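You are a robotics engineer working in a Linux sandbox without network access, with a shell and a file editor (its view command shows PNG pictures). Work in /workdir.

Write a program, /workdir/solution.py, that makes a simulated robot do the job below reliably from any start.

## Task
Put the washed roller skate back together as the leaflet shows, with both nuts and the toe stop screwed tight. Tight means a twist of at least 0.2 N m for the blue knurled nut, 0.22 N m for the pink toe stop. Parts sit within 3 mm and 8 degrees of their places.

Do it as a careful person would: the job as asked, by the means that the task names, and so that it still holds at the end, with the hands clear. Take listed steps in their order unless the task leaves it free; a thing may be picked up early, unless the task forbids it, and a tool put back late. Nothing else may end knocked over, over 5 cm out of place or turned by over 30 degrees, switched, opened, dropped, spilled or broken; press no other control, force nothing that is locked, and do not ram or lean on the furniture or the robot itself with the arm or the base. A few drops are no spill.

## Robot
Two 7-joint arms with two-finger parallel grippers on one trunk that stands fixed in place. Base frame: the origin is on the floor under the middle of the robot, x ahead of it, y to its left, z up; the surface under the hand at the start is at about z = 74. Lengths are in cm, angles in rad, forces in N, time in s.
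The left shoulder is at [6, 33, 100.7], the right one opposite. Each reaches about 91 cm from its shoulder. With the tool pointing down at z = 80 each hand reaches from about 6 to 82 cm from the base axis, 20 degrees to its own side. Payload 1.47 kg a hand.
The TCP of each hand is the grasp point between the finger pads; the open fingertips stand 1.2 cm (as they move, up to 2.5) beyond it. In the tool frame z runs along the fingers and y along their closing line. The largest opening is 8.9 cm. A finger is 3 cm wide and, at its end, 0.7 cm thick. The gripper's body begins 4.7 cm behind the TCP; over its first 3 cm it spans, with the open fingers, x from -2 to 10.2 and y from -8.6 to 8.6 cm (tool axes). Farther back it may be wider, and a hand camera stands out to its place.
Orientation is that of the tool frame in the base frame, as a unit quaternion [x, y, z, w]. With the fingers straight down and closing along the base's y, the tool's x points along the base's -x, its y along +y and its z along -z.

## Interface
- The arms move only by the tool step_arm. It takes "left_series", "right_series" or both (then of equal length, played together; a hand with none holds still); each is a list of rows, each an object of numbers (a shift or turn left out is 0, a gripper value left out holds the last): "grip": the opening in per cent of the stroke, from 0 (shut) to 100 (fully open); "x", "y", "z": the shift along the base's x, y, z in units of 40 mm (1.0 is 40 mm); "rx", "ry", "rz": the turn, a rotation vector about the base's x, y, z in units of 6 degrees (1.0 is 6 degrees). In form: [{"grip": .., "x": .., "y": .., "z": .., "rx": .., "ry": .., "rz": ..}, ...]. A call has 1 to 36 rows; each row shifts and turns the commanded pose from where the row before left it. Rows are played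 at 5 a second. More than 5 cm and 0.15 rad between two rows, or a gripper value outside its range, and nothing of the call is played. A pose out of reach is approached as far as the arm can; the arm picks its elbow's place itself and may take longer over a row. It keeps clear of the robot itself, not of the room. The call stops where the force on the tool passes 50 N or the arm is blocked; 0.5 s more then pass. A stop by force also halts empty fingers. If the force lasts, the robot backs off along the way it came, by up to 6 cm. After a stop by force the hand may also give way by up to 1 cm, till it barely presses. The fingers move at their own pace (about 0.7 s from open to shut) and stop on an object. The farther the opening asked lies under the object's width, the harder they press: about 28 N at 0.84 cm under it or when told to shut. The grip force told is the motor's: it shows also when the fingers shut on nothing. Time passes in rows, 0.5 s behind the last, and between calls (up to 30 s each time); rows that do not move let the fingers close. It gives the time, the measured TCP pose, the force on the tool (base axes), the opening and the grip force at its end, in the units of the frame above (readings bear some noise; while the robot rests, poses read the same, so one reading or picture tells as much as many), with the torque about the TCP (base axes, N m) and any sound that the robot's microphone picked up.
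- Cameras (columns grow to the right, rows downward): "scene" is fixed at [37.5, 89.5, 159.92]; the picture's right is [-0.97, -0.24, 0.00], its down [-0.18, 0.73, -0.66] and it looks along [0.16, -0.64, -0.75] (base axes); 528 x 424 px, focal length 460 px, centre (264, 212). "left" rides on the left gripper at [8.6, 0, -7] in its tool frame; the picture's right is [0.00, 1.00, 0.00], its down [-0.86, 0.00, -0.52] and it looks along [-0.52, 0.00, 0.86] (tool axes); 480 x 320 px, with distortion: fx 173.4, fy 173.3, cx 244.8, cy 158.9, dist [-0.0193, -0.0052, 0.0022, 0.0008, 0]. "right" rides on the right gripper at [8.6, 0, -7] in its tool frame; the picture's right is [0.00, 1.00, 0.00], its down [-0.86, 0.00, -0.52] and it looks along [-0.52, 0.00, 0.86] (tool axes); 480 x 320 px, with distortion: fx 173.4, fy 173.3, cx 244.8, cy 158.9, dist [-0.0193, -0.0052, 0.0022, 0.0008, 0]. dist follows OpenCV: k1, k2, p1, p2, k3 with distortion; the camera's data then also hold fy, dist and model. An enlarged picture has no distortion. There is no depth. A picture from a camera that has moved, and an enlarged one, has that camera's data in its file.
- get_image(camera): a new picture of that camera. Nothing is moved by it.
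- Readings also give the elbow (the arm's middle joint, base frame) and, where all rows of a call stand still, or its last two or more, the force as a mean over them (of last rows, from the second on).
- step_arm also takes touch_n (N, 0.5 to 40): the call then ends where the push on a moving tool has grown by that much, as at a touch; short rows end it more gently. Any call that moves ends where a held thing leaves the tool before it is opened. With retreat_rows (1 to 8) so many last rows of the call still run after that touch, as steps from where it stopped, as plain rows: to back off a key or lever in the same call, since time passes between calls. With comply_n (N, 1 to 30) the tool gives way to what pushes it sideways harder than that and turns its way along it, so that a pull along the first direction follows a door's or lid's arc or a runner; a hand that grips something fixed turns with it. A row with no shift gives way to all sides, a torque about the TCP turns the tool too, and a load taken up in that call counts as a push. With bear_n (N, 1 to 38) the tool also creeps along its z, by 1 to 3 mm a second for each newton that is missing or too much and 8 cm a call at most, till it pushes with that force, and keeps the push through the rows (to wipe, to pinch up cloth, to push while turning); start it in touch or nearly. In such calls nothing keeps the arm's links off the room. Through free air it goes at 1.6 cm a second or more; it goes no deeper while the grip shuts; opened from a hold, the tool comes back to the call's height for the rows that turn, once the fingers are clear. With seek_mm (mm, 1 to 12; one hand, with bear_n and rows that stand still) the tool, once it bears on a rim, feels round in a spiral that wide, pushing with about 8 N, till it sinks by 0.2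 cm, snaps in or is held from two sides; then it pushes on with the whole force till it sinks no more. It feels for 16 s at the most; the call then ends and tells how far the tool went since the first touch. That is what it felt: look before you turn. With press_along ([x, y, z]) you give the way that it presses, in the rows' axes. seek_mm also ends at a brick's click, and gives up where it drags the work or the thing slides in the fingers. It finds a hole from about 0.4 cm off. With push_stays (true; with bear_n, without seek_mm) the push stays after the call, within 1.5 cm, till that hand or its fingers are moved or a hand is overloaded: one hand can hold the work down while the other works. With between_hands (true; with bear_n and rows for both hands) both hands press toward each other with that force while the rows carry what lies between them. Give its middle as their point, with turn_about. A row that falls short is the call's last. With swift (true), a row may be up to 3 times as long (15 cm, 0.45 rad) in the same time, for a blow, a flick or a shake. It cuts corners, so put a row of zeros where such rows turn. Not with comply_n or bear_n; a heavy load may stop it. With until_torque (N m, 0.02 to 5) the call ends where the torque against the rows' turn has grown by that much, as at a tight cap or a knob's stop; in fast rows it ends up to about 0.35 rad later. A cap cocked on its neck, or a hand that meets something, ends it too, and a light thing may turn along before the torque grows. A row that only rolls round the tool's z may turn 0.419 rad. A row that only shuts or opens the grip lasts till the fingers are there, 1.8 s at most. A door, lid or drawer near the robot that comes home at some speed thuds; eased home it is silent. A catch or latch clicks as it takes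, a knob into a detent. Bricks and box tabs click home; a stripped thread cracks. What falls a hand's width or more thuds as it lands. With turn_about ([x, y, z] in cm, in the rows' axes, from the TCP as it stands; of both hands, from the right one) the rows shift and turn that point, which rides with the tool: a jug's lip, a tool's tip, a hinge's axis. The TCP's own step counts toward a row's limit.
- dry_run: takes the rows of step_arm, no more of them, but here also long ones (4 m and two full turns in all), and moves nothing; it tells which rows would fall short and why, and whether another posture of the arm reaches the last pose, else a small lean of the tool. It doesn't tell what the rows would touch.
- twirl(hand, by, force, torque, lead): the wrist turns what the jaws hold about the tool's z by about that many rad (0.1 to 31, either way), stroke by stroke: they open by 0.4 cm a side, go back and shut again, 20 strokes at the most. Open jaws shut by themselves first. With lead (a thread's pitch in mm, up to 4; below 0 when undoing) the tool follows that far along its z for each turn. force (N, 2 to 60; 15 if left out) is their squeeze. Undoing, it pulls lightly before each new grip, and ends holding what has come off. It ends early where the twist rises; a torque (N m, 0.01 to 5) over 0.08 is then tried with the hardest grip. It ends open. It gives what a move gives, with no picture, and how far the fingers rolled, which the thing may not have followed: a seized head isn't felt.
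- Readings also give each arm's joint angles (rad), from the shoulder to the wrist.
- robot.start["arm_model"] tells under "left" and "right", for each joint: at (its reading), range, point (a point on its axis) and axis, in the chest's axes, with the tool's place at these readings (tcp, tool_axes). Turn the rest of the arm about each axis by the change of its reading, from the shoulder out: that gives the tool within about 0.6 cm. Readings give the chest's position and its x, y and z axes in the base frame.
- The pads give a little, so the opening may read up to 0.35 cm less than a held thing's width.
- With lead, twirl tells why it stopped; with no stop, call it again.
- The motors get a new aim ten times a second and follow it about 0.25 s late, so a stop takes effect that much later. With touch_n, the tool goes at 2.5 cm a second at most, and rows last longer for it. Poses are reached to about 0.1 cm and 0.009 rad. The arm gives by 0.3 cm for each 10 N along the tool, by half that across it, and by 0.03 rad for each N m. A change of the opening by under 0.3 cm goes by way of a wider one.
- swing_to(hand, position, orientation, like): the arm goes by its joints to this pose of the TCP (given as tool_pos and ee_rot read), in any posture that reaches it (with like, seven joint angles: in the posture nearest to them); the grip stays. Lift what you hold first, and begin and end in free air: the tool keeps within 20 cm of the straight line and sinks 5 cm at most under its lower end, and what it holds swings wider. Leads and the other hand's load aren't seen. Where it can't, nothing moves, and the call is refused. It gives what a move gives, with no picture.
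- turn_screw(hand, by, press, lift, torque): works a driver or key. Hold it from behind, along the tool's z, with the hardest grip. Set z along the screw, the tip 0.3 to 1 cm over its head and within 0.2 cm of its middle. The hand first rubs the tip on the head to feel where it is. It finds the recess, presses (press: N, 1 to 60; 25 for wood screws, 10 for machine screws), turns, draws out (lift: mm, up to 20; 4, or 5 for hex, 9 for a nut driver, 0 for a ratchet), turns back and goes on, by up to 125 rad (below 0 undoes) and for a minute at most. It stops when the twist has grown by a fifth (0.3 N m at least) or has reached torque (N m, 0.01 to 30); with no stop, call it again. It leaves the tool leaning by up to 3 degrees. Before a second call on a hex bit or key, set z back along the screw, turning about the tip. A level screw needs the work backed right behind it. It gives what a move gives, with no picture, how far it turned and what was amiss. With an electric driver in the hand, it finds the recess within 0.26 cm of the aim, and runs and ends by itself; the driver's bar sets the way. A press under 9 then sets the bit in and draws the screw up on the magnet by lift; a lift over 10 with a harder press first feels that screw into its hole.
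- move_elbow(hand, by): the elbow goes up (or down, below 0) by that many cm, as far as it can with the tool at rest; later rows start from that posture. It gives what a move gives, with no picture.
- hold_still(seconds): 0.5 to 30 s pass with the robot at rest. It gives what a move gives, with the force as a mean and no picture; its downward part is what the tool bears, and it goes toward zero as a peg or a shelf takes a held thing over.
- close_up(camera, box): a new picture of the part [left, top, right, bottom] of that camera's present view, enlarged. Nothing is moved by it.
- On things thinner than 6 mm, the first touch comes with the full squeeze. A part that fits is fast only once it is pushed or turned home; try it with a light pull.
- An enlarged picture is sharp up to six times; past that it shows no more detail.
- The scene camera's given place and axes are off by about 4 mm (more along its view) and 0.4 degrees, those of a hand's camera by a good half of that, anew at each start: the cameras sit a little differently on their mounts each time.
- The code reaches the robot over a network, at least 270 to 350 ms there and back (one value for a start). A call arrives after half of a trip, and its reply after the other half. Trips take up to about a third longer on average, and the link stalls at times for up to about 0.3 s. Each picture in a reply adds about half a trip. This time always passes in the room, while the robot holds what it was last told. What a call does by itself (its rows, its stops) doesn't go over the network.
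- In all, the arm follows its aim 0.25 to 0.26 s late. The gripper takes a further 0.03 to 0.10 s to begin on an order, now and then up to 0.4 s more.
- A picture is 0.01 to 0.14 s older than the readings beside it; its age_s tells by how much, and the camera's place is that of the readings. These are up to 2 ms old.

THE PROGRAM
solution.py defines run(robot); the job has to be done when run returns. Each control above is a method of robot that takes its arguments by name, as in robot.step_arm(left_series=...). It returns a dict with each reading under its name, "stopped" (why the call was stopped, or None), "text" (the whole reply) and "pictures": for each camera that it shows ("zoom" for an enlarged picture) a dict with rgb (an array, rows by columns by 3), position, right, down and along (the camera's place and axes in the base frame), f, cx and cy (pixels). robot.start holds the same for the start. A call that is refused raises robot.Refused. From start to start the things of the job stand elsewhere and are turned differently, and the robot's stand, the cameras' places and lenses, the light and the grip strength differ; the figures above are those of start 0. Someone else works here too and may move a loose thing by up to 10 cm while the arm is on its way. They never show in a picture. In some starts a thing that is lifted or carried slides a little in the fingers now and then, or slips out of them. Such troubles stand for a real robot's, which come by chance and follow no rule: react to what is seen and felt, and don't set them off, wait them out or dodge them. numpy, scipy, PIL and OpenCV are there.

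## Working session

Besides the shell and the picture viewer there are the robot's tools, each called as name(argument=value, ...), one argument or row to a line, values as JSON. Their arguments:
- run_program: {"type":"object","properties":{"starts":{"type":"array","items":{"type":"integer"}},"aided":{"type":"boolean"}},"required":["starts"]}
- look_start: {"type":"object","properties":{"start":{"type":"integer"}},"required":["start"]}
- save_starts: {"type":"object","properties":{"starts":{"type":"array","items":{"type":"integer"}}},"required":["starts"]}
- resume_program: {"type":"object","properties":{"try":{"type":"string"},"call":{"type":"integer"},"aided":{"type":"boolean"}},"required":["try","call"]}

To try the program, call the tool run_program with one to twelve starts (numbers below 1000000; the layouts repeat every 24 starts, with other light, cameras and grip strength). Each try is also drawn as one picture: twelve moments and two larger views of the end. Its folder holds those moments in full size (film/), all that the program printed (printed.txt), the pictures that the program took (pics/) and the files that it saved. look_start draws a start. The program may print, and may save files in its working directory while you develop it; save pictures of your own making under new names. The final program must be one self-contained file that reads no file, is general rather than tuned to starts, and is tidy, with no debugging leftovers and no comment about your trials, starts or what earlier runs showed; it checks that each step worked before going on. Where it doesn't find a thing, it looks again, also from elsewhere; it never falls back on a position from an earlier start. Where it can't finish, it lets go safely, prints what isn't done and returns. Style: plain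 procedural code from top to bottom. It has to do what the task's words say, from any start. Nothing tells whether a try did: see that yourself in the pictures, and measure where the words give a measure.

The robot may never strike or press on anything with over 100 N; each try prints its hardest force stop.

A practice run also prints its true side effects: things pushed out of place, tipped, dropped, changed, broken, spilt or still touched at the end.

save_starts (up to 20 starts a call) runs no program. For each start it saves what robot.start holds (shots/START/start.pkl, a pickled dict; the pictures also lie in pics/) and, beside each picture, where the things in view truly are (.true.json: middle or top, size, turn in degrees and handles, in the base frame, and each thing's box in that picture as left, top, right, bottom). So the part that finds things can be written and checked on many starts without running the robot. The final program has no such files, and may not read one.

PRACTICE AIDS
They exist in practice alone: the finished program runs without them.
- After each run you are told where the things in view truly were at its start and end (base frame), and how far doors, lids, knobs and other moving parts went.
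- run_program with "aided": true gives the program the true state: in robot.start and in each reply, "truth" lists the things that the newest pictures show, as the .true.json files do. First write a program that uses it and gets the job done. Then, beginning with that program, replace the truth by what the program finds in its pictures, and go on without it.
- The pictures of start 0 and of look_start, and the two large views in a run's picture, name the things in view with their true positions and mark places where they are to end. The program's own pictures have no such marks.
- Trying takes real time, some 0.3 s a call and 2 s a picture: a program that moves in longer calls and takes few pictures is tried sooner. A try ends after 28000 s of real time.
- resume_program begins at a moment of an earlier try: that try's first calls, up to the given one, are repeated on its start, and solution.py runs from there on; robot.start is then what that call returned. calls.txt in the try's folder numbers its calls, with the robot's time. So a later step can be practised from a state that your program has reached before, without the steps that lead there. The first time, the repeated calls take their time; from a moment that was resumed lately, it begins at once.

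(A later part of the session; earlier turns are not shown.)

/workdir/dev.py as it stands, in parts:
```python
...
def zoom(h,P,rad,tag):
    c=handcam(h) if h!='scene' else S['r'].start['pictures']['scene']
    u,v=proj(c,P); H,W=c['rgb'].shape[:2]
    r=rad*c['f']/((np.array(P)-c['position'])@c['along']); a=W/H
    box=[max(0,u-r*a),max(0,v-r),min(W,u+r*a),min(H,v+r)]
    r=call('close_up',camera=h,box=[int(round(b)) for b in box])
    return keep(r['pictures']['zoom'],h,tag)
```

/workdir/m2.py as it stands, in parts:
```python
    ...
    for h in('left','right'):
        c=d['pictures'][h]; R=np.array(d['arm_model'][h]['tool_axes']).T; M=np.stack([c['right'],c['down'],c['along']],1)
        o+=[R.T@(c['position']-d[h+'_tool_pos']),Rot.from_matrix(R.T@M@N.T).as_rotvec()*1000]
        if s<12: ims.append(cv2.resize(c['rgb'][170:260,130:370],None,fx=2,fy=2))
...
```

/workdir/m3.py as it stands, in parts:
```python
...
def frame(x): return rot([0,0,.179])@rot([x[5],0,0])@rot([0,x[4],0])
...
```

run_program(
  starts=[1],
  aided=true,
)

```text
start 1: the program ran to its end; ended at 147 s after 53 calls; force stops 0; side effects: none; picture: runs/009_start1/film.png
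truly, at the start (base frame, cm): brass washer middle [43.4, 0.0, 76.0], turned -90.0 degrees; brass washer middle [43.3, -6.2, 76.0], turned -90.0 degrees; brass washer middle [43.3, -12.4, 76.0], turned -90.0 degrees; brass washer middle [43.3, -18.6, 76.0], turned -90.0 degrees; brass washer middle [50.9, 0.0, 76.0], turned -90.0 degrees; pivot cup middle [77.7, -0.5, 74.9], turned 83.0 degrees; yellow barrel cushion middle [71.7, -2.2, 74.6], turned -152.0 degrees; red cone cushion middle [51.6, -7.8, 75.5], turned 100.0 degrees; wheeled truck middle [57.5, 58.0, 76.6], turned 10.0 degrees; pivot cup middle [49.6, 23.6, 74.9], turned 60.0 degrees; yellow barrel cushion middle [57.9, -30.1, 74.6], turned -51.0 degrees; red cone cushion middle [73.6, 13.4, 74.5], turned -64.0 degrees; wheeled truck middle [46.0, 39.8, 77.6], turned -129.0 degrees; blue knurled nut middle [73.3, -14.1, 74.9], turned 8.0 degrees; blue knurled nut middle [51.1, -24.4, 75.2], turned 0.0 degrees; pink toe stop middle [41.6, -38.5, 75.4], turned 180.0 degrees
truly, at the end (base frame, cm): brass washer middle [43.4, 0.0, 76.0], turned -90.0 degrees; brass washer middle [43.3, -6.2, 76.0], turned -90.0 degrees; brass washer middle [43.3, -12.4, 76.0], turned -90.0 degrees; brass washer middle [43.3, -18.6, 76.0], turned -90.0 degrees; brass washer middle [50.9, 0.0, 76.0], turned -90.0 degrees; yellow barrel cushion middle [71.7, -2.2, 74.6], turned -152.0 degrees; red cone cushion middle [51.6, -7.8, 75.5], turned 100.0 degrees; wheeled truck middle [58.0, 58.5, 76.6], turned 9.0 degrees; pivot cup middle [49.6, 23.6, 74.9], turned 60.0 degrees; yellow barrel cushion middle [57.9, -30.1, 74.6], turned -51.0 degrees; wheeled truck middle [45.9, 39.7, 77.6], turned -129.0 degrees; blue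 knurled nut middle [73.3, -14.1, 74.9], turned 8.0 degrees; blue knurled nut middle [51.1, -24.4, 75.2], turned 0.0 degrees; pink toe stop middle [41.6, -38.5, 75.4], turned 180.0 degrees; truck rest middle [46.7, 46.4, 75.6], turned -126.0 degrees; parts board middle [50.8, -9.3, 75.1], turned -90.0 degrees
## rest [57.5, 58.0, 76.6] 10.0 19 8.89 0.2 [0.4, 0.1, 1.1] False
## (90, 19, 1.0) [57.5, 58.0, 76.6] 10.0 19 7.59 0.1 [-0.7, 0.0, 0.0] False
## shut [57.6, 58.0, 76.6] 7.0 19 5.52 28.0 [0.8, -0.3, -0.1] False
## lift [57.6, 58.1, 79.2] 6.0 20 5.39 25.1 [0.0, 0.7, -4.4] False
## level [56.6, 57.9, 79.9] 7.0 13 5.39 26.1 [0.3, -0.6, -2.3] False
## wait [56.6, 58.2, 79.7] 7.0 13 5.39 25.2 [-0.5, 0.3, -3.5] False
## press [56.9, 58.1, 77.8] 7.0 13 5.39 25.6 [-0.1, 0.2, -1.9] True
## lift [56.8, 57.9, 79.9] 7.0 13 5.39 26.1 [0.3, 0.7, -2.6] False
## press [57.0, 57.9, 77.4] 9.0 10 5.39 25.7 [0.5, 2.2, -1.3] True
## lift [57.0, 57.8, 80.2] 9.0 10 5.39 25.4 [-0.3, -0.4, -2.8] False
## down [57.8, 58.1, 76.9] 9.0 12 5.39 25.0 [0.0, 0.3, -3.0] True
## rest [57.6, 58.5, 76.6] 10.0 19 7.59 0.0 [0.3, 0.3, -0.1] False
## (180, 19, -0.95) [57.6, 58.5, 76.6] 10.0 19 4.45 0.2 [0.3, 0.0, -0.2] False
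## shut [57.7, 58.5, 76.6] 11.0 19 3.05 28.4 [-0.1, -1.1, 0.5] False
## lift [57.7, 58.4, 80.2] 11.0 19 3.03 28.1 [0.4, 0.5, -3.1] False
## level [56.3, 58.1, 80.8] 11.0 3 3.03 28.3 [0.4, -0.1, -2.7] False
## wait [56.2, 58.2, 80.8] 11.0 4 3.03 27.6 [0.1, 0.1, -2.4] False
## press [56.3, 58.3, 77.2] 11.0 4 3.03 28.5 [-0.1, -0.1, -1.9] True
## lift [56.0, 58.0, 80.9] 11.0 4 3.03 27.5 [0.3, -0.2, -2.6] False
## press [56.5, 58.0, 77.2] 11.0 4 3.03 28.0 [1.4, -0.6, -1.6] True
## lift [56.0, 58.0, 80.7] 11.0 3 3.03 28.2 [0.3, 0.1, -3.2] False
## down [57.8, 58.7, 76.6] 10.0 18 3.03 27.9 [0.4, -0.9, -2.3] True
## rest [57.8, 58.8, 76.6] 11.0 19 4.5 0.1 [-0.5, -0.2, -0.8] False
## (180, 0, -0.85) [57.8, 58.8, 76.6] 11.0 19 4.5 0.2 [-0.7, -0.2, 0.0] False
## shut [57.8, 58.6, 76.6] 11.0 19 3.03 27.8 [0.6, 0.1, 0.3] False
## lift [57.7, 58.6, 80.0] 10.0 18 2.98 28.0 [-0.8, -0.4, -3.3] False
## level [56.3, 58.3, 80.2] 10.0 2 2.98 27.6 [0.5, 0.3, -1.5] False
## wait [56.9, 58.3, 80.5] 10.0 2 2.98 28.1 [0.0, 0.9, -3.4] False
## press [56.6, 58.3, 77.2] 10.0 2 2.98 27.9 [0.2, 0.3, -1.6] True
## lift [56.4, 58.4, 80.3] 10.0 2 2.98 27.8 [0.1, -0.4, -3.8] False
## press [56.6, 58.3, 77.2] 10.0 2 2.98 27.7 [-0.1, 1.3, -2.0] True
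## lift [56.5, 58.3, 80.4] 10.0 2 2.98 28.0 [0.1, 0.2, -3.9] False
## down [57.9, 58.6, 76.6] 10.0 18 2.98 28.3 [-0.3, -0.1, -1.5] True
```

```bash
cd /workdir
mkdir -p src; cat > build.sh <<'E'
#!/bin/sh
cd /workdir; python3 - <<'P'
import glob
open('lib.py','w').write('\n\n\n'.join(open(f).read().strip('\n') for f in sorted(glob.glob('src/*.py')))+'\n')
P
E
chmod +x build.sh
cat > src/10_head.py <<'E'
"""Puts the roller skate together in the leaflet's order.

Lengths are in cm and angles in rad. A pose is a 4 x 4 matrix in the base frame.
"""
from types import SimpleNamespace

import cv2
import numpy as np
from numpy.linalg import inv, norm
from scipy.spatial.transform import Rotation

HANDS = ("left", "right")
EX, EY, EZ = np.eye(3)
TABLE_Z = 74.0
BOARD_Z = 75.0
STROKE = 8.9

# Everything that is known about the present run; filled by begin().
world = SimpleNamespace()


# ---------------------------------------------------------------- geometry

def unit(v):
    return v / (norm(v, axis=-1, keepdims=True) + 1e-12)


def wrap(angle):
    return (angle + np.pi) % (2 * np.pi) - np.pi


def shift(x=0.0, y=0.0, z=0.0):
    pose = np.eye(4)
    pose[:3, 3] = x, y, z
    return pose


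def spin(rotvec):
    pose = np.eye(4)
    pose[:3, :3] = cv2.Rodrigues(np.array(rotvec, float))[0]
    return pose


def rotvec_of(pose):
    return Rotation.from_matrix(pose[..., :3, :3]).as_rotvec()


def place(pose, points):
    """Points given in the frame of a pose (or of many), in the outer frame."""
    points = np.asarray(points, float)
    if pose.ndim == 2:
        return points @ pose[:3, :3].T + pose[:3, 3]
    return points @ pose[:, :3, :3].transpose(0, 2, 1) + pose[:, None, :3, 3]


def tipped(axis):
    """The least turn that takes the vertical to this axis."""
    hinge = np.cross(EZ, axis)
    angle = np.arctan2(norm(hinge), axis[2])
    return spin(angle * (unit(hinge) if norm(hinge) > 1e-6 else EX))


def tilt_of(pose):
    return np.arccos(np.clip(pose[2, 2], -1, 1))


def heading(v):
    return np.arctan2(v[..., 1], v[..., 0])


def nudged(pose, step):
    """The pose shifted by step[:3] and turned about its origin by step[3:]."""
    out = spin(step[3:]) @ pose
    out[:3, 3] = pose[:3, 3] + step[:3]
    return out


def circle(count):
    angles = np.arange(count) * 2 * np.pi / count
    return np.stack([np.cos(angles), np.sin(angles), 0 * angles], 1)


FINGERS_DOWN = spin(np.pi * EX)
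CAMERA_MOUNT = np.array([[0, -0.8558, -0.5173, 8.56],
                         [1, 0, 0, 0],
                         [0, -0.5173, 0.8558, -7.05],
                         [0, 0, 0, 1]])


# ---------------------------------------------------------------- shapes

def lathe(side, bore=(0.0, 0.0), pose=np.eye(4), smooth=False):
    """A round piece: (radius, z) of its side from the foot up, and its bore at both ends."""
    side = np.array(side, float)
    profile = np.vstack([[bore[0], side[0, 1]], side, [bore[1], side[-1, 1]]])
    sharp = np.r_[bore[0] > 0, [not smooth] * len(side), bore[1] > 0]
    return SimpleNamespace(profile=profile, sharp=sharp, pose=pose, back=inv(pose),
                           radius=side[:, 0].max(), low=side[0, 1], high=side[-1, 1])


def bevelled(radius, low, high, bevel):
    return [(radius - bevel, low), (radius, low + bevel),
            (radius, high - bevel), (radius - bevel, high)]


def rounded(radius, low, high, lower, upper):
    arc = [(np.sin(a), np.cos(a)) for a in np.linspace(0, np.pi / 2, 5)]
    return ([(radius - lower * (1 - s), low + lower * (1 - c)) for s, c in arc]
            + [(radius - upper * (1 - c), high - upper * (1 - s)) for s, c in arc])


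# The skate's origin lies between the kingpins, level with their seats; x points to the toe.
SEAT_Z = 88.9
KINGPIN_X, SOCKET_X, STUD_X = 5.1, 8.7, 12.58
KINGPIN_TOP, SOCKET_TOP, STUD_TOP = 5.07, 0.1, 1.83

# A truck's origin is the middle of its axle (y); x points from the ring to the pivot pin.
RING_TOP = np.array([-2.32, 0, -1.46])
PIVOT_TIP = np.array([1.28, 0, -3.76])
WHEEL_Y, WHEEL_RADIUS = 5.33, 2.7

SHAPES = {
    "washer": [lathe(bevelled(1.25, -0.2, 0.2, 0.07), (0.52, 0.52))],
    "barrel": [lathe(bevelled(1.2, -0.6, 0.6, 0.1), (0.52, 0.52))],
    "cone": [lathe([(1.2, -0.55), (1.2, -0.25), (1.0, 0.55)], (0.52, 0.52))],
    "cup": [lathe([(0.65, -0.95), (0.65, 0.95)], (0.0, 0.42))],
    "stop": [lathe(rounded(1.8, -1.35, 1.35, 0.1, 0.3), (0.42, 0.0), smooth=True)],
    "nut": [lathe(bevelled(1.2, -0.3, 0.9, 0.08), (0.0, 0.42)),
            lathe([(0.75, -0.9), (0.75, -0.3)], (0.42, 0.0))],
    "truck": [lathe([(1.35, -0.6), (1.35, 0)], (0.59, 0.59), shift(*RING_TOP)),
              lathe(rounded(0.37, 0, 1.85, 0.25, 0.01), pose=shift(*PIVOT_TIP), smooth=True),
              lathe([(0.6, -3.7), (0.75, -1.5), (0.75, 1.5), (0.6, 3.7)],
                    pose=spin(np.pi / 2 * EX), smooth=True)]
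    + [lathe(rounded(WHEEL_RADIUS, 3.87, 6.79, 0.3, 0.38),
             pose=spin(s * np.pi / 2 * EX), smooth=True) for s in (-1, 1)],
    "skate": [lathe([(0.45, 0), (0.45, 3.6), (0.4, 3.62), (0.4, KINGPIN_TOP - 0.12),
                     (0.3, KINGPIN_TOP)], pose=shift(x)) for x in (KINGPIN_X, -KINGPIN_X)]
    + [lathe([(0.4, 0), (0.4, STUD_TOP - 0.12), (0.3, STUD_TOP)], pose=shift(STUD_X))]
    + [lathe([(1.3, -0.8), (1.09, SOCKET_TOP)], (0.0, 0.73), shift(x))
       for x in (SOCKET_X, -SOCKET_X)]
    + [lathe([(1.5, -0.8), (1.27, 0)], pose=shift(x)) for x in (KINGPIN_X, -KINGPIN_X, STUD_X)],
}
E
cat > src/20_arm.py <<'E'
# ---------------------------------------------------------------- the arms' model

def arm_frames(hand, joints):
    """For rows of joint angles: the tool's poses, and a point and an axis of each joint."""
    model = world.arm[hand]
    link = np.tile(world.chest, (len(joints), 1, 1))
    points, axes = [], []
    for k in range(7):
        point, axis = model["point"][k], unit(model["axis"][k])
        points.append(link[:, :3, :3] @ point + link[:, :3, 3])
        axes.append(link[:, :3, :3] @ axis)
        step = np.tile(np.eye(4), (len(joints), 1, 1))
        step[:, :3, :3] = Rotation.from_rotvec(
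            np.outer(joints[:, k] - model["at"][k], axis)).as_matrix()
        step[:, :3, 3] = point - step[:, :3, :3] @ point
        link = link @ step
    tool = shift(*model["tcp"])
    tool[:3, :3] = model["tool_axes"].T
    return link @ tool, np.stack(points, 1), np.stack(axes, 1)


def shoulder(hand):
    return place(world.chest, world.arm[hand]["point"][0])


def mirror(hand):
    """The left arm's rolling joints count the other way round."""
    return -1.0 if hand == "left" else 1.0


def solve_arm(hand, tools, joints=None, rounds=25):
    """Joint angles for tool poses, and whether they reach them with some room to spare."""
    if joints is None:
        bearing = heading(tools[:, :3, 3] - 25 * tools[:, :3, 2] - shoulder(hand))
        yaw = np.arctan2(tools[:, 1, 0] + tools[:, 0, 1], tools[:, 0, 0] - tools[:, 1, 1])
        joints = np.tile([0.0, 0.5, 0.0, 1.6, 0.0, 1.04, 0.0], (len(tools), 1))
        joints[:, 0] = mirror(hand) * bearing
        joints[:, 6] = mirror(hand) * wrap(bearing - yaw)
    low, high = (world.arm[hand]["range"] + [0.15, -0.15]).T
    low[3] = 0.68
    for _ in range(rounds + 1):
        joints = np.clip(joints, low, high)
        now, points, axes = arm_frames(hand, joints)
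        error = np.hstack([(tools[:, :3, 3] - now[:, :3, 3]) / 30,
                           rotvec_of(tools[:, :3, :3] @ now[:, :3, :3].transpose(0, 2, 1))])
        rates = np.concatenate([np.cross(axes, now[:, None, :3, 3] - points) / 30, axes], 2)
        gram = rates.transpose(0, 2, 1) @ rates + 1e-3 * np.eye(6)
        step = (rates @ np.linalg.solve(gram, error[..., None]))[..., 0]
        joints = joints + step / np.maximum(1, abs(step).max(1, keepdims=True) / 0.3)
    return joints, norm(error, axis=1) < 0.003


def fingertip(width):
    """How far the fingertips stand beyond the TCP at this opening."""
    return 2.5 - 0.0265 * max(0.0, width - 2) ** 2


def hand_balls(width):
    """Balls (x, y, z, radius) in the tool frame that fill the gripper and its camera."""
    tip, pad = fingertip(width), width / 2
    balls = [(0, y, -7.2, 3.0) for y in (-3, 0, 3)] + [(0, y, -11, 4.6) for y in (-1, 1)]
    balls += [(0, 0, z, 4.6) for z in (-16, -21, -25)]
    balls += [(-4.5, 0, -9, 3.1), (-4.5, 0, -11, 3.1), (9.2, 0, -8.2, 2.6), (6.5, 0, -11.5, 2.0)]
    for s in (-1, 1):
        balls += [(x, s * (pad + y), tip, 0) for x in (-1.5, 1.5) for y in (0, 0.7)]
        balls += [(x, s * (pad + 0.35), tip - z, 0.35)
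                  for x in (-1.2, -0.4, 0.4, 1.2) for z in (0.35, 1.0)]
        balls += [(x, s * (pad + 0.7), tip - z, 0.8) for x in (-0.75, 0.75) for z in (2.1, 3.4)]
        balls += [(0, s * (pad + 1.1), tip - 4.8, 1.4), (0, s * (pad + 2.9), -5.5, 1.9)]
    return np.array(balls, float)


def arm_balls(hand, joints):
    """The middles of balls that fill the forearm and the wrist, and their radius."""
    _, points, axes = arm_frames(hand, joints)
    wrist, forearm, across = points[:, 5], mirror(hand) * axes[:, 4], axes[:, 5]
    middles = [wrist - d * forearm for d in range(0, 33, 4)]
    middles += [wrist + d * across for d in (-5, 5)]
    middles += [(wrist + points[:, 6]) / 2 + d * across for d in (-2, 2)]
    return np.stack(middles, 1), 4.8


def block(pose, half, round_=False):
    """An obstacle: a box, or a cylinder round z with half[0] as its radius."""
    return SimpleNamespace(pose=pose, back=inv(pose), half=np.array(half, float), round=round_)


def gaps(middles, radii, blocks):
    """For each row of balls, its least distance to the blocks and the table."""
    least = middles[..., 2] - TABLE_Z
    for item in blocks:
        near = norm(middles - item.pose[:3, 3], axis=-1) - norm(item.half) < least
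        local = abs(place(item.back, middles[near]))
        if item.round:
            local[:, 0], local[:, 1] = np.hypot(local[:, 0], local[:, 1]), 0
        local -= item.half
        distance = norm(np.maximum(local, 0), axis=1) + np.minimum(local.max(1), 0)
        least[near] = np.minimum(least[near], distance)
    return (least - radii).min(-1)


def hand_gaps(tools, balls, blocks):
    return gaps(place(tools, balls[:, :3]), balls[:, 3], blocks)


# ---------------------------------------------------------------- moving

def call(name, **arguments):
    reply = getattr(world.robot, name)(**arguments)
    world.reading.update(reply)
    return reply


def read_tool(hand):
    pose = shift(*world.reading[hand + "_tool_pos"])
    pose[:3, :3] = Rotation.from_quat(world.reading[hand + "_ee_rot"]).as_matrix()
    return pose


def tool_of(hand):
    """The tool's pose, with the reading brought in line with the hand camera's finer one."""
    return shift(*world.bias[hand]) @ read_tool(hand)


def joints_of(hand):
    return np.array(world.reading[hand + "_joint angles"])


def width_of(hand):
    return world.reading[hand + "_gripper_width"]


def row(move=(0, 0, 0), turn=(0, 0, 0), width=None):
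    values = np.r_[np.divide(move, 4), np.degrees(turn) / 6]
    out = dict(zip(("x", "y", "z", "rx", "ry", "rz"), values.tolist()))
    if width is not None:
        out["grip"] = float(np.clip(100 * width / STROKE, 0, 100))
    return out


def play(hand, rows, **options):
    """Plays rows; gives the reason if the arm stopped early."""
    for first in range(0, len(rows), 36):
        stopped = call("step_arm", **{hand + "_series": rows[first:first + 36]},
                       **options)["stopped"]
        if stopped:
            return stopped
    return None


def follow(hand, poses, width=None, **options):
    rows = [row(b[:3, 3] - a[:3, 3], rotvec_of(b @ inv(a)), width)
            for a, b in zip(poses, poses[1:])]
    return play(hand, rows, **options)


def set_grip(hand, width):
    return play(hand, [row(width=width)])


def line(start, goal, step=3.5, swing=0.0, roll=0.0):
    """Poses from start to goal, a row apart; swing and roll say which way round to turn."""
    rest = rotvec_of(goal @ inv(spin(swing * EZ) @ start @ spin(roll * EZ)))
    move = goal[:3, 3] - start[:3, 3]
    count = max(1, int(np.ceil(norm(move) / step)))
    while True:
        poses = []
        for t in np.linspace(0, 1, count + 1):
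            poses.append(spin(t * rest) @ spin(t * swing * EZ) @ start @ spin(t * roll * EZ))
            poses[-1][:3, 3] = start[:3, 3] + t * move
        poses = np.array(poses)
        largest = norm(rotvec_of(poses[1:] @ inv(poses[:-1])), axis=1).max()
        if largest < 0.145:
            return list(poses)
        count = int(count * largest / 0.14) + 1


def glide(hand, goal, step=3.5, **options):
    return follow(hand, line(tool_of(hand), goal, step), **options)


def overhead(hand, tool, height):
    """The pose lifted to this height, and drawn in as far as the arm's reach demands."""
    lifted = shift(z=max(0.0, height - tool[2, 3])) @ tool
    for _ in range(30):
        to_wrist = lifted[:3, 3] - 24.7 * lifted[:3, 2] - shoulder(hand)
        along = to_wrist @ lifted[:3, 2]
        if np.hypot(along, np.sqrt(to_wrist @ to_wrist - along ** 2) - 7.6) < 63.3:
            break
        lifted[:2, 3] -= 0.5 * unit(to_wrist[:2])
    return lifted


def foresee(hand, poses):
    """The joint angles that the arm will take along these poses, and whether it gets through."""
    joints, track, through = joints_of(hand)[None], [], True
    for pose in poses:
        joints, reached = solve_arm(hand, pose[None], joints, 3)
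        track.append(joints[0])
        through = through and (reached[0] or len(track) < 3)
    return np.array(track), through


def travel(hand, goal, width=None, blocks=None):
    """Moves through free air, straight if that is clear and else over the skate."""
    blocks = obstacles() if blocks is None else blocks
    start, joints = tool_of(hand), joints_of(hand)
    posture = solve_arm(hand, goal[None])[0][0]
    bearings = [heading(p[:3, 3] - 25 * p[:3, 2] - shoulder(hand)) for p in (start, goal)]
    turns = dict(swing=bearings[1] - bearings[0], roll=mirror(hand) * (posture[6] - joints[6]))
    balls = np.vstack([hand_balls(max(width_of(hand), width or 0)), world.load[hand]])
    height = SEAT_Z + 9 + max(3.0, (balls[:, 2] + balls[:, 3]).max())
    up, over = overhead(hand, start, height), overhead(hand, goal, height)
    best = None
    for first, last in ((start, goal), (start, over), (up, goal), (up, over)):
        poses = line(first, last, **turns)
        if norm(first - start) > 1e-6:
            poses = line(start, first)[:-1] + poses
        if norm(last - goal) > 1e-6:
            poses = poses + line(last, goal)[1:]
        track, through = foresee(hand, poses)
        room = np.minimum(hand_gaps(np.array(poses), balls, blocks),
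                          gaps(*arm_balls(hand, track), blocks))
        merit = room.min() - min(2.0, room[0], room[-1]) - (0 if through else 1.5)
        if best is None or merit > best[0]:
            best = merit, poses
        if merit > -0.05:
            break
    return follow(hand, best[1], width)
E
cat > src/30_vision.py <<'E'
# ---------------------------------------------------------------- pictures

def picture(hand, box):
    """An enlarged picture from a hand's camera, with the tool's pose that it tells."""
    data = call("close_up", camera=hand, box=[int(round(v)) for v in box])["pictures"]["zoom"]
    told = shift(*data["position"])
    told[:3, :3] = np.stack([data["right"], data["down"], data["along"]], 1)
    tool = told @ inv(CAMERA_MOUNT)
    tool[:3, :3] = spin(rotvec_of(tool))[:3, :3]
    world.bias[hand] = tool[:3, 3] - read_tool(hand)[:3, 3]
    return SimpleNamespace(rgb=cv2.GaussianBlur(data["rgb"].astype(np.float32), (0, 0), 0.8),
                           f=data["f"], middle=np.array([data["cx"], data["cy"]]) - 0.5,
                           hand=hand, tool=tool, pose=tool @ world.mount[hand],
                           width=width_of(hand))


def look(hand, point, radius):
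    """A close-up that shows this much round a point."""
    lens = world.robot.start["pictures"][hand]
    size = np.array(lens["rgb"].shape[1::-1], float)
    local = place(inv(tool_of(hand) @ world.mount[hand]), point)
    depth = max(local[2], 1.0)
    half = np.clip(radius * lens["f"] * norm(local) / depth ** 2, size[1] / 12, size[1] / 2)
    half = half * size / size[1]
    middle = np.clip([lens["cx"], lens["cy"]] + lens["f"] * local[:2] / depth, half, size - half)
    return picture(hand, np.r_[middle - half, middle + half])


def look_round(hand):
    """The camera's whole view, as four enlarged pictures."""
    return [picture(hand, (left, top, left + 249, top + 166))
            for top in (0, 85) for left in (0, 231)]


def project(view, points):
    local = (points - view.pose[:3, 3]) @ view.pose[:3, :3]
    return view.middle + view.f * local[..., :2] / np.maximum(local[..., 2:], 0.1)


def on_level(view, pixel, z):
    """Where the ray through a pixel meets this height."""
    ray = view.pose[:3, :3] @ np.r_[(pixel - view.middle) / view.f, 1]
    return view.pose[:3, 3] + ray * (z - view.pose[2, 3]) / min(ray[2], -1e-3)


def in_frame(view, pixels, margin=1):
    size = np.array(view.rgb.shape[1::-1])
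    return ((pixels >= margin) & (pixels <= size - 1 - margin)).all(-1)


def behind_gripper(view, pixels):
    across, down = np.moveaxis((pixels - view.middle) / view.f, -1, 0)
    finger = (abs(across) > view.width / 29 - 0.02) & (abs(across) < view.width / 18 + 0.3)
    return (down > 0.5) | ((down > 0.04) & finger)


def sample(image, pixels):
    pixels = pixels.astype(np.float32)
    return cv2.remap(image, pixels[..., 0], pixels[..., 1], cv2.INTER_LINEAR,
                     borderMode=cv2.BORDER_REPLICATE)


# ---------------------------------------------------------------- fitting shapes to edges

def piece_outline(piece, eye):
    """Points and tangents of a round piece's edges as seen from eye, all in its own frame."""
    ring = circle(int(20 + 22 * piece.radius))
    profile = piece.profile
    points = profile[:, None, :1] * ring + profile[:, None, 1:] * EZ
    run = np.diff(profile, axis=0)
    normals = run[:, None, 1:] * ring - run[:, None, :1] * EZ
    facing = np.pad(((eye - points[:-1]) * normals).sum(2) > 0, ((1, 1), (0, 0)))
    seen = np.where(piece.sharp[:, None], facing[:-1] | facing[1:], facing[:-1] != facing[1:])
    seen &= profile[:, :1] > 0
    found = [points[seen]]
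    tangents = [np.broadcast_to(ring[:, [1, 0, 2]] * [-1, 1, 0], points.shape)[seen]]
    for (radius, z), (wider, higher) in zip(profile, run):
        if higher < 0.25:
            continue
        cosine = (radius + wider / higher * (eye[2] - z)) / (np.hypot(*eye[:2]) + 1e-9)
        for side in (-1, 1) if abs(cosine) < 1 else ():
            angle = heading(eye) + side * np.arccos(cosine)
            out = np.array([np.cos(angle), np.sin(angle), 0])
            along = wider * out + higher * EZ
            count = 1 + int(higher * np.hypot(*unit(eye)[:2]) / 0.2)
            found.append(radius * out + z * EZ + np.outer((np.arange(count) + 0.5) / count, along))
            tangents.append(np.tile(unit(along), (count, 1)))
    return np.vstack(found), np.vstack(tangents)


def hidden_by(piece, points, eye):
    """Which points the piece's cylinder hides from eye, all in its own frame."""
    rays = unit(eye - points)
    ends = (np.array([[piece.low + 0.04], [piece.high - 0.04]]) - points[:, 2]) / (rays[:, 2] + 1e-9)
    enter, leave = np.maximum(ends.min(0), 0), ends.max(0)
    nearest = -(points[:, :2] * rays[:, :2]).sum(1) / ((rays[:, :2] ** 2).sum(1) + 1e-9)
    closest = points[:, :2] + np.clip(nearest, enter, leave)[:, None] * rays[:, :2]
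    return (leave > enter) & (norm(closest, axis=1) < piece.radius - 0.04)


def outline(kind, pose, view):
    """Points and tangents of the shape's visible edges, in the shape's frame."""
    eye = place(inv(pose), view.pose[:3, 3])
    found, tangents = [], []
    for piece in SHAPES[kind]:
        points, along = piece_outline(piece, place(piece.back, eye))
        points, along = place(piece.pose, points), along @ piece.pose[:3, :3].T
        seen = np.ones(len(points), bool)
        for other in SHAPES[kind]:
            if other is not piece:
                seen &= ~hidden_by(other, place(other.back, points), place(other.back, eye))
        found.append(points[seen])
        tangents.append(along[seen])
    return np.vstack(found), np.vstack(tangents)


def drawn(kind, pose, view):
    """The outline's points with their pixels and their normals in the picture."""
    points, tangents = outline(kind, pose, view)
    pixels = project(view, place(pose, points))
    along = unit(project(view, place(pose, points + 0.01 * tangents)) - pixels)
    return points, pixels, along[:, ::-1] * [1, -1]


def nearest_edges(view, pixels, normals, reach):
    """How far along each normal the picture has an edge, and how clear it is (0 to 1)."""
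    steps = np.arange(-reach - 1.5, reach + 1.51, 0.5)
    strip = pixels[:, None] + steps[:, None] * normals[:, None]
    aside = normals[:, None, ::-1] * [1, -1]
    one, other = sample(view.rgb, strip + aside), sample(view.rgb, strip - aside)
    colours = (one + other) / 2
    slope = norm(colours[:, 4:] - colours[:, :-4], axis=2) / 2
    askew = norm(one - other, axis=2)[:, 3:-3] / 2
    before, peak, after = slope[:, :-2], slope[:, 1:-1], slope[:, 2:]
    contrast = np.maximum(peak - 1.5 * askew, 0) / (1.2 + 0.022 * colours[:, 3:-3].mean(2))
    merit = (peak > before) * (peak >= after) * np.sqrt(contrast)
    best = (merit * np.exp(-(steps[3:-3] / reach) ** 2)).argmax(1)
    at = np.arange(len(best)), best
    fine = 0.25 * (before[at] - after[at]) / (before[at] - 2 * peak[at] + after[at] - 1e-6)
    clear = np.clip(merit[at] ** 2 - 0.2, 0, 1) * in_frame(view, pixels, 3)
    return steps[3:-3][best] + np.clip(fine, -0.25, 0.25), clear


def support(kind, pose, views):
    """The share of the shape's outline that lies on edges of the pictures."""
    hits = []
    for view in views:
        _, pixels, normals = drawn(kind, pose, view)
        slack = 0.7 + 0.02 * view.f / norm(view.pose[:3, 3] - pose[:3, 3])
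        off, clear = nearest_edges(view, pixels, normals, 2 * slack)
        hits.append((clear * np.exp(-0.5 * (off / slack) ** 2))[in_frame(view, pixels, 3)])
    hits = np.concatenate(hits)
    return hits.sum() / max(len(hits), 30)


def adjust(kind, scene, count, reaches):
    """Draws an outline onto the edges; scene(values) gives the pose and views for count values."""
    values = np.zeros(count)
    for reach in reaches:
        pose, views = scene(values)
        matches = []
        for view in views:
            points, pixels, normals = drawn(kind, pose, view)
            off, clear = nearest_edges(view, pixels, normals, reach)
            matches.append((points, normals, (pixels * normals).sum(1) + off, clear))

        def misses(trial):
            pose, views = scene(trial)
            return np.concatenate([(project(view, place(pose, points)) * normals).sum(1) - goal
                                   for view, (points, normals, goal, _) in zip(views, matches)])

        miss = misses(values)
        rates = np.stack([(misses(values + 1e-3 * e) - miss) / 1e-3 for e in np.eye(count)], 1)
        clear = np.concatenate([match[3] for match in matches])
        step = np.zeros(count)
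        for spread in (reach, reach / 2, reach / 4, reach / 4):
            weighted = rates.T * clear / (1 + ((miss + rates @ step) / spread) ** 2)
            step = -np.linalg.solve(weighted @ rates + 30 * np.eye(count), weighted @ miss)
        values += step
    return values


def refine(kind, pose, views, freedoms, reach=5.0):
    """The nearby pose that suits the edges best; freedoms has a row for each way it may move."""
    values = adjust(kind, lambda v: (nudged(pose, v @ freedoms), views), len(freedoms),
                    np.geomspace(max(reach, 2.5), 2.5, 4))
    return nudged(pose, values @ freedoms)


def edge_maps(view, blur):
    """For eight directions, a blurred map of the edges that run across each."""
    gx, gy = (cv2.Sobel(view.rgb, cv2.CV_32F, *order) / 8 for order in ((1, 0), (0, 1)))
    xx, xy, yy = (gx * gx).sum(2), (gx * gy).sum(2), (gy * gy).sum(2)
    slopes = [np.sqrt(abs(c * c * xx + 2 * c * s * xy + s * s * yy))
              for c, s, _ in circle(16)[:8].astype(np.float32)]
    scale = 1 / (2.4 + 0.044 * view.rgb.mean(2))
    maps = [np.clip((slopes[k] - 1.5 * slopes[k - 4]) * scale - 0.1, 0, 1) for k in range(8)]
    maps = np.array([cv2.GaussianBlur(m, (0, 0), blur) for m in maps])
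    maps[:, [0, -1]] = maps[:, :, [0, -1]] = 0
    return maps


def slide(kind, poses, view, span):
    """Slides each pose across the view, by up to span, onto the edges; the best come first."""
    scale = view.f / place(inv(view.pose), poses[0][:3, 3])[2]
    pace = max(1.5, scale * max(0.05, span / 12))
    maps = edge_maps(view, 0.6 * pace)
    reach = np.arange(-np.ceil(span * scale / pace), np.ceil(span * scale / pace) + 1) * pace
    moves = np.stack(np.meshgrid(reach, reach), -1).reshape(-1, 2)
    ranked = []
    for pose in poses:
        _, pixels, normals = drawn(kind, pose, view)
        way = np.round(heading(normals) * 8 / np.pi).astype(int) % 8
        at = np.clip(pixels + moves[:, None] + 0.5, 0, np.array(maps.shape[:0:-1]) - 1).astype(int)
        merit = maps[way, at[..., 1], at[..., 0]].mean(1)
        moved = pose.copy()
        moved[:3, 3] = on_level(view, project(view, pose[:3, 3]) + moves[merit.argmax()], pose[2, 3])
        ranked.append((merit.max(), moved))
    return [pose for _, pose in sorted(ranked, key=lambda entry: -entry[0])]
E
cat > src/90_run.py <<'E'
def obstacles(): return []


def begin(robot):
    start = robot.start
    world.robot, world.reading = robot, dict(start)
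    world.chest = shift(*start["chest position"])
    world.chest[:3, :3] = np.array(start["chest axes"]).T
    world.arm = {hand: {key: np.array(value) for key, value in start["arm_model"][hand].items()}
                 for hand in HANDS}
    world.bias = {hand: np.zeros(3) for hand in HANDS}
    world.mount = {hand: CAMERA_MOUNT for hand in HANDS}
    world.load = {hand: np.zeros((0, 4)) for hand in HANDS}
E
./build.sh
cat > solution.py <<'E'
import sys,pickle,time; sys.path.insert(0,'/workdir')
from lib import *
def station(x,y,z=120,yaw=0):
    return shift(x,y,z)@spin(yaw*EZ)@spin(-0.54*EY)@FINGERS_DOWN@shift(*-CAMERA_MOUNT[:3,3])
def run(robot):
    begin(robot); V=[]
    for hand,s in (('left',1),('right',-1)):
        for x,y in ((45,25*s+5),(72,20*s+3)):
            t=time.time(); print(travel(hand,station(x,y),0),joints_of(hand),time.time()-t)
            V+=look_round(hand)
        travel(hand,shift(25,55*s,112)@spin(.8*s*EZ)@FINGERS_DOWN)
    for v in V: v.rgb=v.rgb.astype(np.float16)
    pickle.dump((V,robot.start['truth']),open('views.pkl','wb'))
E
```

```text
(no output)
```

run_program(
  starts=[0,6,10,21],
  aided=true,
)

```text
start 0: the program ran to its end; ended at 34 s after 22 calls; force stops 0; side effects: none; picture: runs/010_start0/film.png
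truly, at the start (base frame, cm): brass washer middle [45.4, 4.1, 76.0], turned -96.0 degrees; brass washer middle [44.7, -2.1, 76.0], turned -96.0 degrees; brass washer middle [44.1, -8.3, 76.0], turned -96.0 degrees; brass washer middle [43.5, -14.4, 76.0], turned -96.0 degrees; brass washer middle [52.8, 3.3, 76.0], turned -96.0 degrees; pivot cup middle [85.4, 52.1, 74.9], turned -104.0 degrees; yellow barrel cushion middle [74.2, 12.6, 74.6], turned -125.0 degrees; red cone cushion middle [44.4, -30.5, 74.5], turned 171.0 degrees; wheeled truck middle [50.6, 52.6, 77.6], turned 47.0 degrees; pivot cup middle [65.9, 35.4, 74.9], turned -145.0 degrees; yellow barrel cushion middle [71.2, -1.6, 74.6], turned -52.0 degrees; red cone cushion middle [72.2, 28.3, 74.5], turned 139.0 degrees; wheeled truck middle [51.7, 37.9, 77.0], turned 80.0 degrees; blue knurled nut middle [71.2, -31.1, 74.9], turned -73.0 degrees; blue knurled nut middle [61.2, -20.6, 75.2], turned 141.0 degrees; pink toe stop middle [77.8, -15.2, 75.4], turned -79.0 degrees
truly, at the end (base frame, cm): brass washer middle [45.4, 4.1, 76.0], turned -96.0 degrees; brass washer middle [44.7, -2.1, 76.0], turned -96.0 degrees; brass washer middle [44.1, -8.3, 76.0], turned -96.0 degrees; brass washer middle [43.5, -14.4, 76.0], turned -96.0 degrees; brass washer middle [52.8, 3.3, 76.0], turned -96.0 degrees; pivot cup middle [85.4, 52.1, 74.9], turned -104.0 degrees; yellow barrel cushion middle [74.2, 12.6, 74.6], turned -125.0 degrees; red cone cushion middle [44.4, -30.5, 74.5], turned 171.0 degrees; wheeled truck middle [50.6, 52.6, 77.6], turned 47.0 degrees; pivot cup middle [65.9, 35.4, 74.9], turned -145.0 degrees; yellow barrel cushion middle [71.2, -1.6, 74.6], turned -52.0 degrees;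 red cone cushion middle [72.2, 28.3, 74.5], turned 139.0 degrees; wheeled truck middle [51.7, 37.9, 77.0], turned 80.0 degrees; blue knurled nut middle [71.2, -31.1, 74.9], turned -73.0 degrees; blue knurled nut middle [61.2, -20.6, 75.2], turned 141.0 degrees; pink toe stop middle [77.8, -15.2, 75.4], turned -79.0 degrees
None [ 0.187 -0.862 -0.052  2.567 -0.143  0.904  0.201] 3.229142665863037
None [ 0.19   0.126 -0.009  1.74  -0.134  0.749  0.257] 2.4039628505706787
None [ 0.182 -0.759  0.216  2.492 -0.058  0.894  0.408] 4.189381122589111
None [ 0.065  0.173  0.237  1.665 -0.258  0.801  0.417] 1.6397695541381836

start 6: the program ran to its end; ended at 37 s after 22 calls; force stops 0; side effects: none; picture: runs/010_start6/film.png
truly, at the start (base frame, cm): brass washer middle [58.5, -33.7, 76.0], turned -90.0 degrees; brass washer middle [58.5, -39.9, 76.0], turned -90.0 degrees; brass washer middle [58.5, -46.1, 76.0], turned -90.0 degrees; brass washer middle [58.5, -52.3, 76.0], turned -90.0 degrees; brass washer middle [66.0, -33.7, 76.0], turned -90.0 degrees; yellow barrel cushion middle [62.9, -64.3, 74.6], turned 53.0 degrees; red cone cushion middle [44.5, -38.0, 74.5], turned 71.0 degrees; wheeled truck middle [70.4, 26.6, 77.6], turned 60.0 degrees; yellow barrel cushion middle [73.8, -26.6, 74.6], turned 177.0 degrees; red cone cushion middle [63.3, -38.7, 75.5], turned -88.0 degrees; wheeled truck middle [75.5, -13.3, 76.6], turned -134.0 degrees; blue knurled nut middle [67.9, -60.1, 74.9], turned 41.0 degrees; blue knurled nut middle [54.8, -34.7, 75.9], turned 88.0 degrees; pink toe stop middle [48.4, -27.8, 75.4], turned -155.0 degrees
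truly, at the end (base frame, cm): brass washer middle [58.5, -33.7, 76.0], turned -90.0 degrees; brass washer middle [58.5, -39.9, 76.0], turned -90.0 degrees; brass washer middle [58.5, -46.1, 76.0], turned -90.0 degrees; brass washer middle [58.5, -52.3, 76.0], turned -90.0 degrees; brass washer middle [66.0, -33.7, 76.0], turned -90.0 degrees; yellow barrel cushion middle [62.9, -64.3, 74.6], turned 53.0 degrees; red cone cushion middle [44.5, -38.0, 74.5], turned 71.0 degrees; wheeled truck middle [70.4, 26.6, 77.6], turned 60.0 degrees; pivot cup middle [63.3, 2.9, 74.9], turned -154.0 degrees; yellow barrel cushion middle [73.8, -26.6, 74.6], turned 177.0 degrees; red cone cushion middle [63.3, -38.7, 75.5], turned -88.0 degrees; wheeled truck middle [75.5, -13.3, 76.6], turned -134.0 degrees; blue knurled nut middle [67.9, -60.1, 74.9], turned 41.0 degrees; blue knurled nut middle [54.8, -34.7, 75.9], turned 88.0 degrees; pink toe stop middle [48.4, -27.8, 75.4], turned -155.0 degrees
None [-0.058 -0.86   0.127  2.56   0.093  0.902  0.014] 3.4237213134765625
None [-0.126  0.126  0.33   1.74  -0.204  0.756  0.298] 1.776674747467041
None [-0.047 -0.806  0.379  2.489  0.154  0.899  0.227] 3.444875478744507
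None [-0.22   0.206  0.567  1.655 -0.367  0.82   0.492] 2.0459182262420654

start 10: the program ran to its end; ended at 34 s after 22 calls; force stops 0; side effects: none; picture: runs/010_start10/film.png
truly, at the start (base frame, cm): brass washer middle [52.2, -19.8, 76.0], turned -111.0 degrees; brass washer middle [50.0, -25.6, 76.0], turned -111.0 degrees; brass washer middle [47.7, -31.3, 76.0], turned -111.0 degrees; brass washer middle [45.5, -37.1, 76.0], turned -111.0 degrees; brass washer middle [59.2, -22.5, 76.0], turned -111.0 degrees; pivot cup middle [72.3, -12.5, 74.9], turned 24.0 degrees; yellow barrel cushion middle [85.0, -29.2, 74.6], turned -41.0 degrees; red cone cushion middle [77.2, -46.8, 74.5], turned 156.0 degrees; wheeled truck middle [44.9, 29.6, 77.0], turned 140.0 degrees; pivot cup middle [67.3, 40.0, 74.9], turned 180.0 degrees; yellow barrel cushion middle [66.7, -8.3, 74.6], turned 9.0 degrees; red cone cushion middle [79.1, -19.5, 74.5], turned -40.0 degrees; wheeled truck middle [42.3, 0.1, 76.6], turned 29.0 degrees; blue knurled nut middle [84.9, -17.8, 74.9], turned 39.0 degrees; blue knurled nut middle [59.2, -45.5, 75.9], turned -105.0 degrees; pink toe stop middle [44.2, -20.1, 75.7], turned 71.0 degrees
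truly, at the end (base frame, cm): brass washer middle [52.2, -19.8, 76.0], turned -111.0 degrees; brass washer middle [50.0, -25.6, 76.0], turned -111.0 degrees; brass washer middle [47.7, -31.3, 76.0], turned -111.0 degrees; brass washer middle [45.5, -37.1, 76.0], turned -111.0 degrees; brass washer middle [59.2, -22.5, 76.0], turned -111.0 degrees; pivot cup middle [72.3, -12.5, 74.9], turned 24.0 degrees; yellow barrel cushion middle [85.0, -29.2, 74.6], turned -41.0 degrees; red cone cushion middle [77.2, -46.8, 74.5], turned 156.0 degrees; wheeled truck middle [44.9, 29.6, 77.0], turned 140.0 degrees; pivot cup middle [67.3, 40.0, 74.9], turned 180.0 degrees; yellow barrel cushion middle [66.7, -8.3, 74.6], turned 9.0 degrees; red cone cushion middle [79.1, -19.5, 74.5], turned -40.0 degrees; wheeled truck middle [42.3, 0.1, 76.6], turned 29.0 degrees; blue knurled nut middle [84.9, -17.8, 74.9], turned 39.0 degrees; blue knurled nut middle [59.2, -45.5, 75.9], turned -105.0 degrees; pink toe stop middle [44.2, -20.1, 75.7], turned 71.0 degrees
None [ 0.033 -0.859  0.054  2.567  0.     0.894  0.082] 3.1885507106781006
None [ 0.     0.133  0.199  1.712 -0.178  0.775  0.283] 1.9739205837249756
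None [ 0.22  -0.747  0.185  2.491 -0.093  0.894  0.429] 3.0446107387542725
None [ 0.11   0.187  0.201  1.651 -0.265  0.803  0.433] 1.5879697799682617

start 21: the program ran to its end; ended at 33 s after 22 calls; force stops 0; side effects: none; picture: runs/010_start21/film.png
truly, at the start (base frame, cm): brass washer middle [53.5, -8.7, 76.0], turned -90.0 degrees; brass washer middle [53.5, -14.9, 76.0], turned -90.0 degrees; brass washer middle [53.5, -21.1, 76.0], turned -90.0 degrees; brass washer middle [53.5, -27.3, 76.0], turned -90.0 degrees; brass washer middle [61.0, -8.7, 76.0], turned -90.0 degrees; pivot cup middle [37.9, 15.5, 74.9], turned -129.0 degrees; yellow barrel cushion middle [40.6, -16.2, 74.6], turned 112.0 degrees; red cone cushion middle [62.2, -1.5, 74.5], turned -91.0 degrees; wheeled truck middle [69.2, 55.7, 76.6], turned 111.0 degrees; yellow barrel cushion middle [76.0, 0.4, 74.6], turned 7.0 degrees; red cone cushion middle [88.5, -10.0, 74.5], turned -80.0 degrees; wheeled truck middle [56.6, 46.0, 77.6], turned 103.0 degrees; blue knurled nut middle [47.5, -21.1, 75.2], turned 92.0 degrees; blue knurled nut middle [63.5, -18.5, 75.9], turned -65.0 degrees; pink toe stop middle [67.9, 4.0, 75.4], turned -160.0 degrees; parts board middle [61.0, -18.0, 75.1], turned -90.0 degrees
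truly, at the end (base frame, cm): brass washer middle [53.5, -8.7, 76.0], turned -90.0 degrees; brass washer middle [53.5, -14.9, 76.0], turned -90.0 degrees; brass washer middle [53.5, -21.1, 76.0], turned -90.0 degrees; brass washer middle [53.5, -27.3, 76.0], turned -90.0 degrees; brass washer middle [61.0, -8.7, 76.0], turned -90.0 degrees; yellow barrel cushion middle [40.6, -16.2, 74.6], turned 112.0 degrees; red cone cushion middle [62.2, -1.5, 74.5], turned -91.0 degrees; wheeled truck middle [69.2, 55.7, 76.6], turned 111.0 degrees; yellow barrel cushion middle [76.0, 0.4, 74.6], turned 7.0 degrees; red cone cushion middle [88.5, -10.0, 74.5], turned -80.0 degrees; wheeled truck middle [56.6, 46.0, 77.6], turned 103.0 degrees; blue knurled nut middle [47.5, -21.1, 75.2], turned 92.0 degrees; blue knurled nut middle [63.5, -18.5, 75.9], turned -65.0 degrees; pink toe stop middle [67.9, 4.0, 75.4], turned -160.0 degrees
None [ 0.14  -0.857 -0.017  2.566 -0.094  0.902  0.164] 3.4230661392211914
None [ 0.129  0.133  0.065  1.726 -0.159  0.757  0.272] 1.4597618579864502
None [ 0.215 -0.752  0.19   2.492 -0.087  0.892  0.428] 3.069000244140625
None [ 0.105  0.183  0.206  1.656 -0.264  0.799  0.435] 1.751610517501831
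```

```bash
ls /workdir/runs
```

```text
003_start1
004_start1
005_start1
006_start1
007_start1
008_start1
009_start1
010_start0
010_start10
010_start21
010_start6
```

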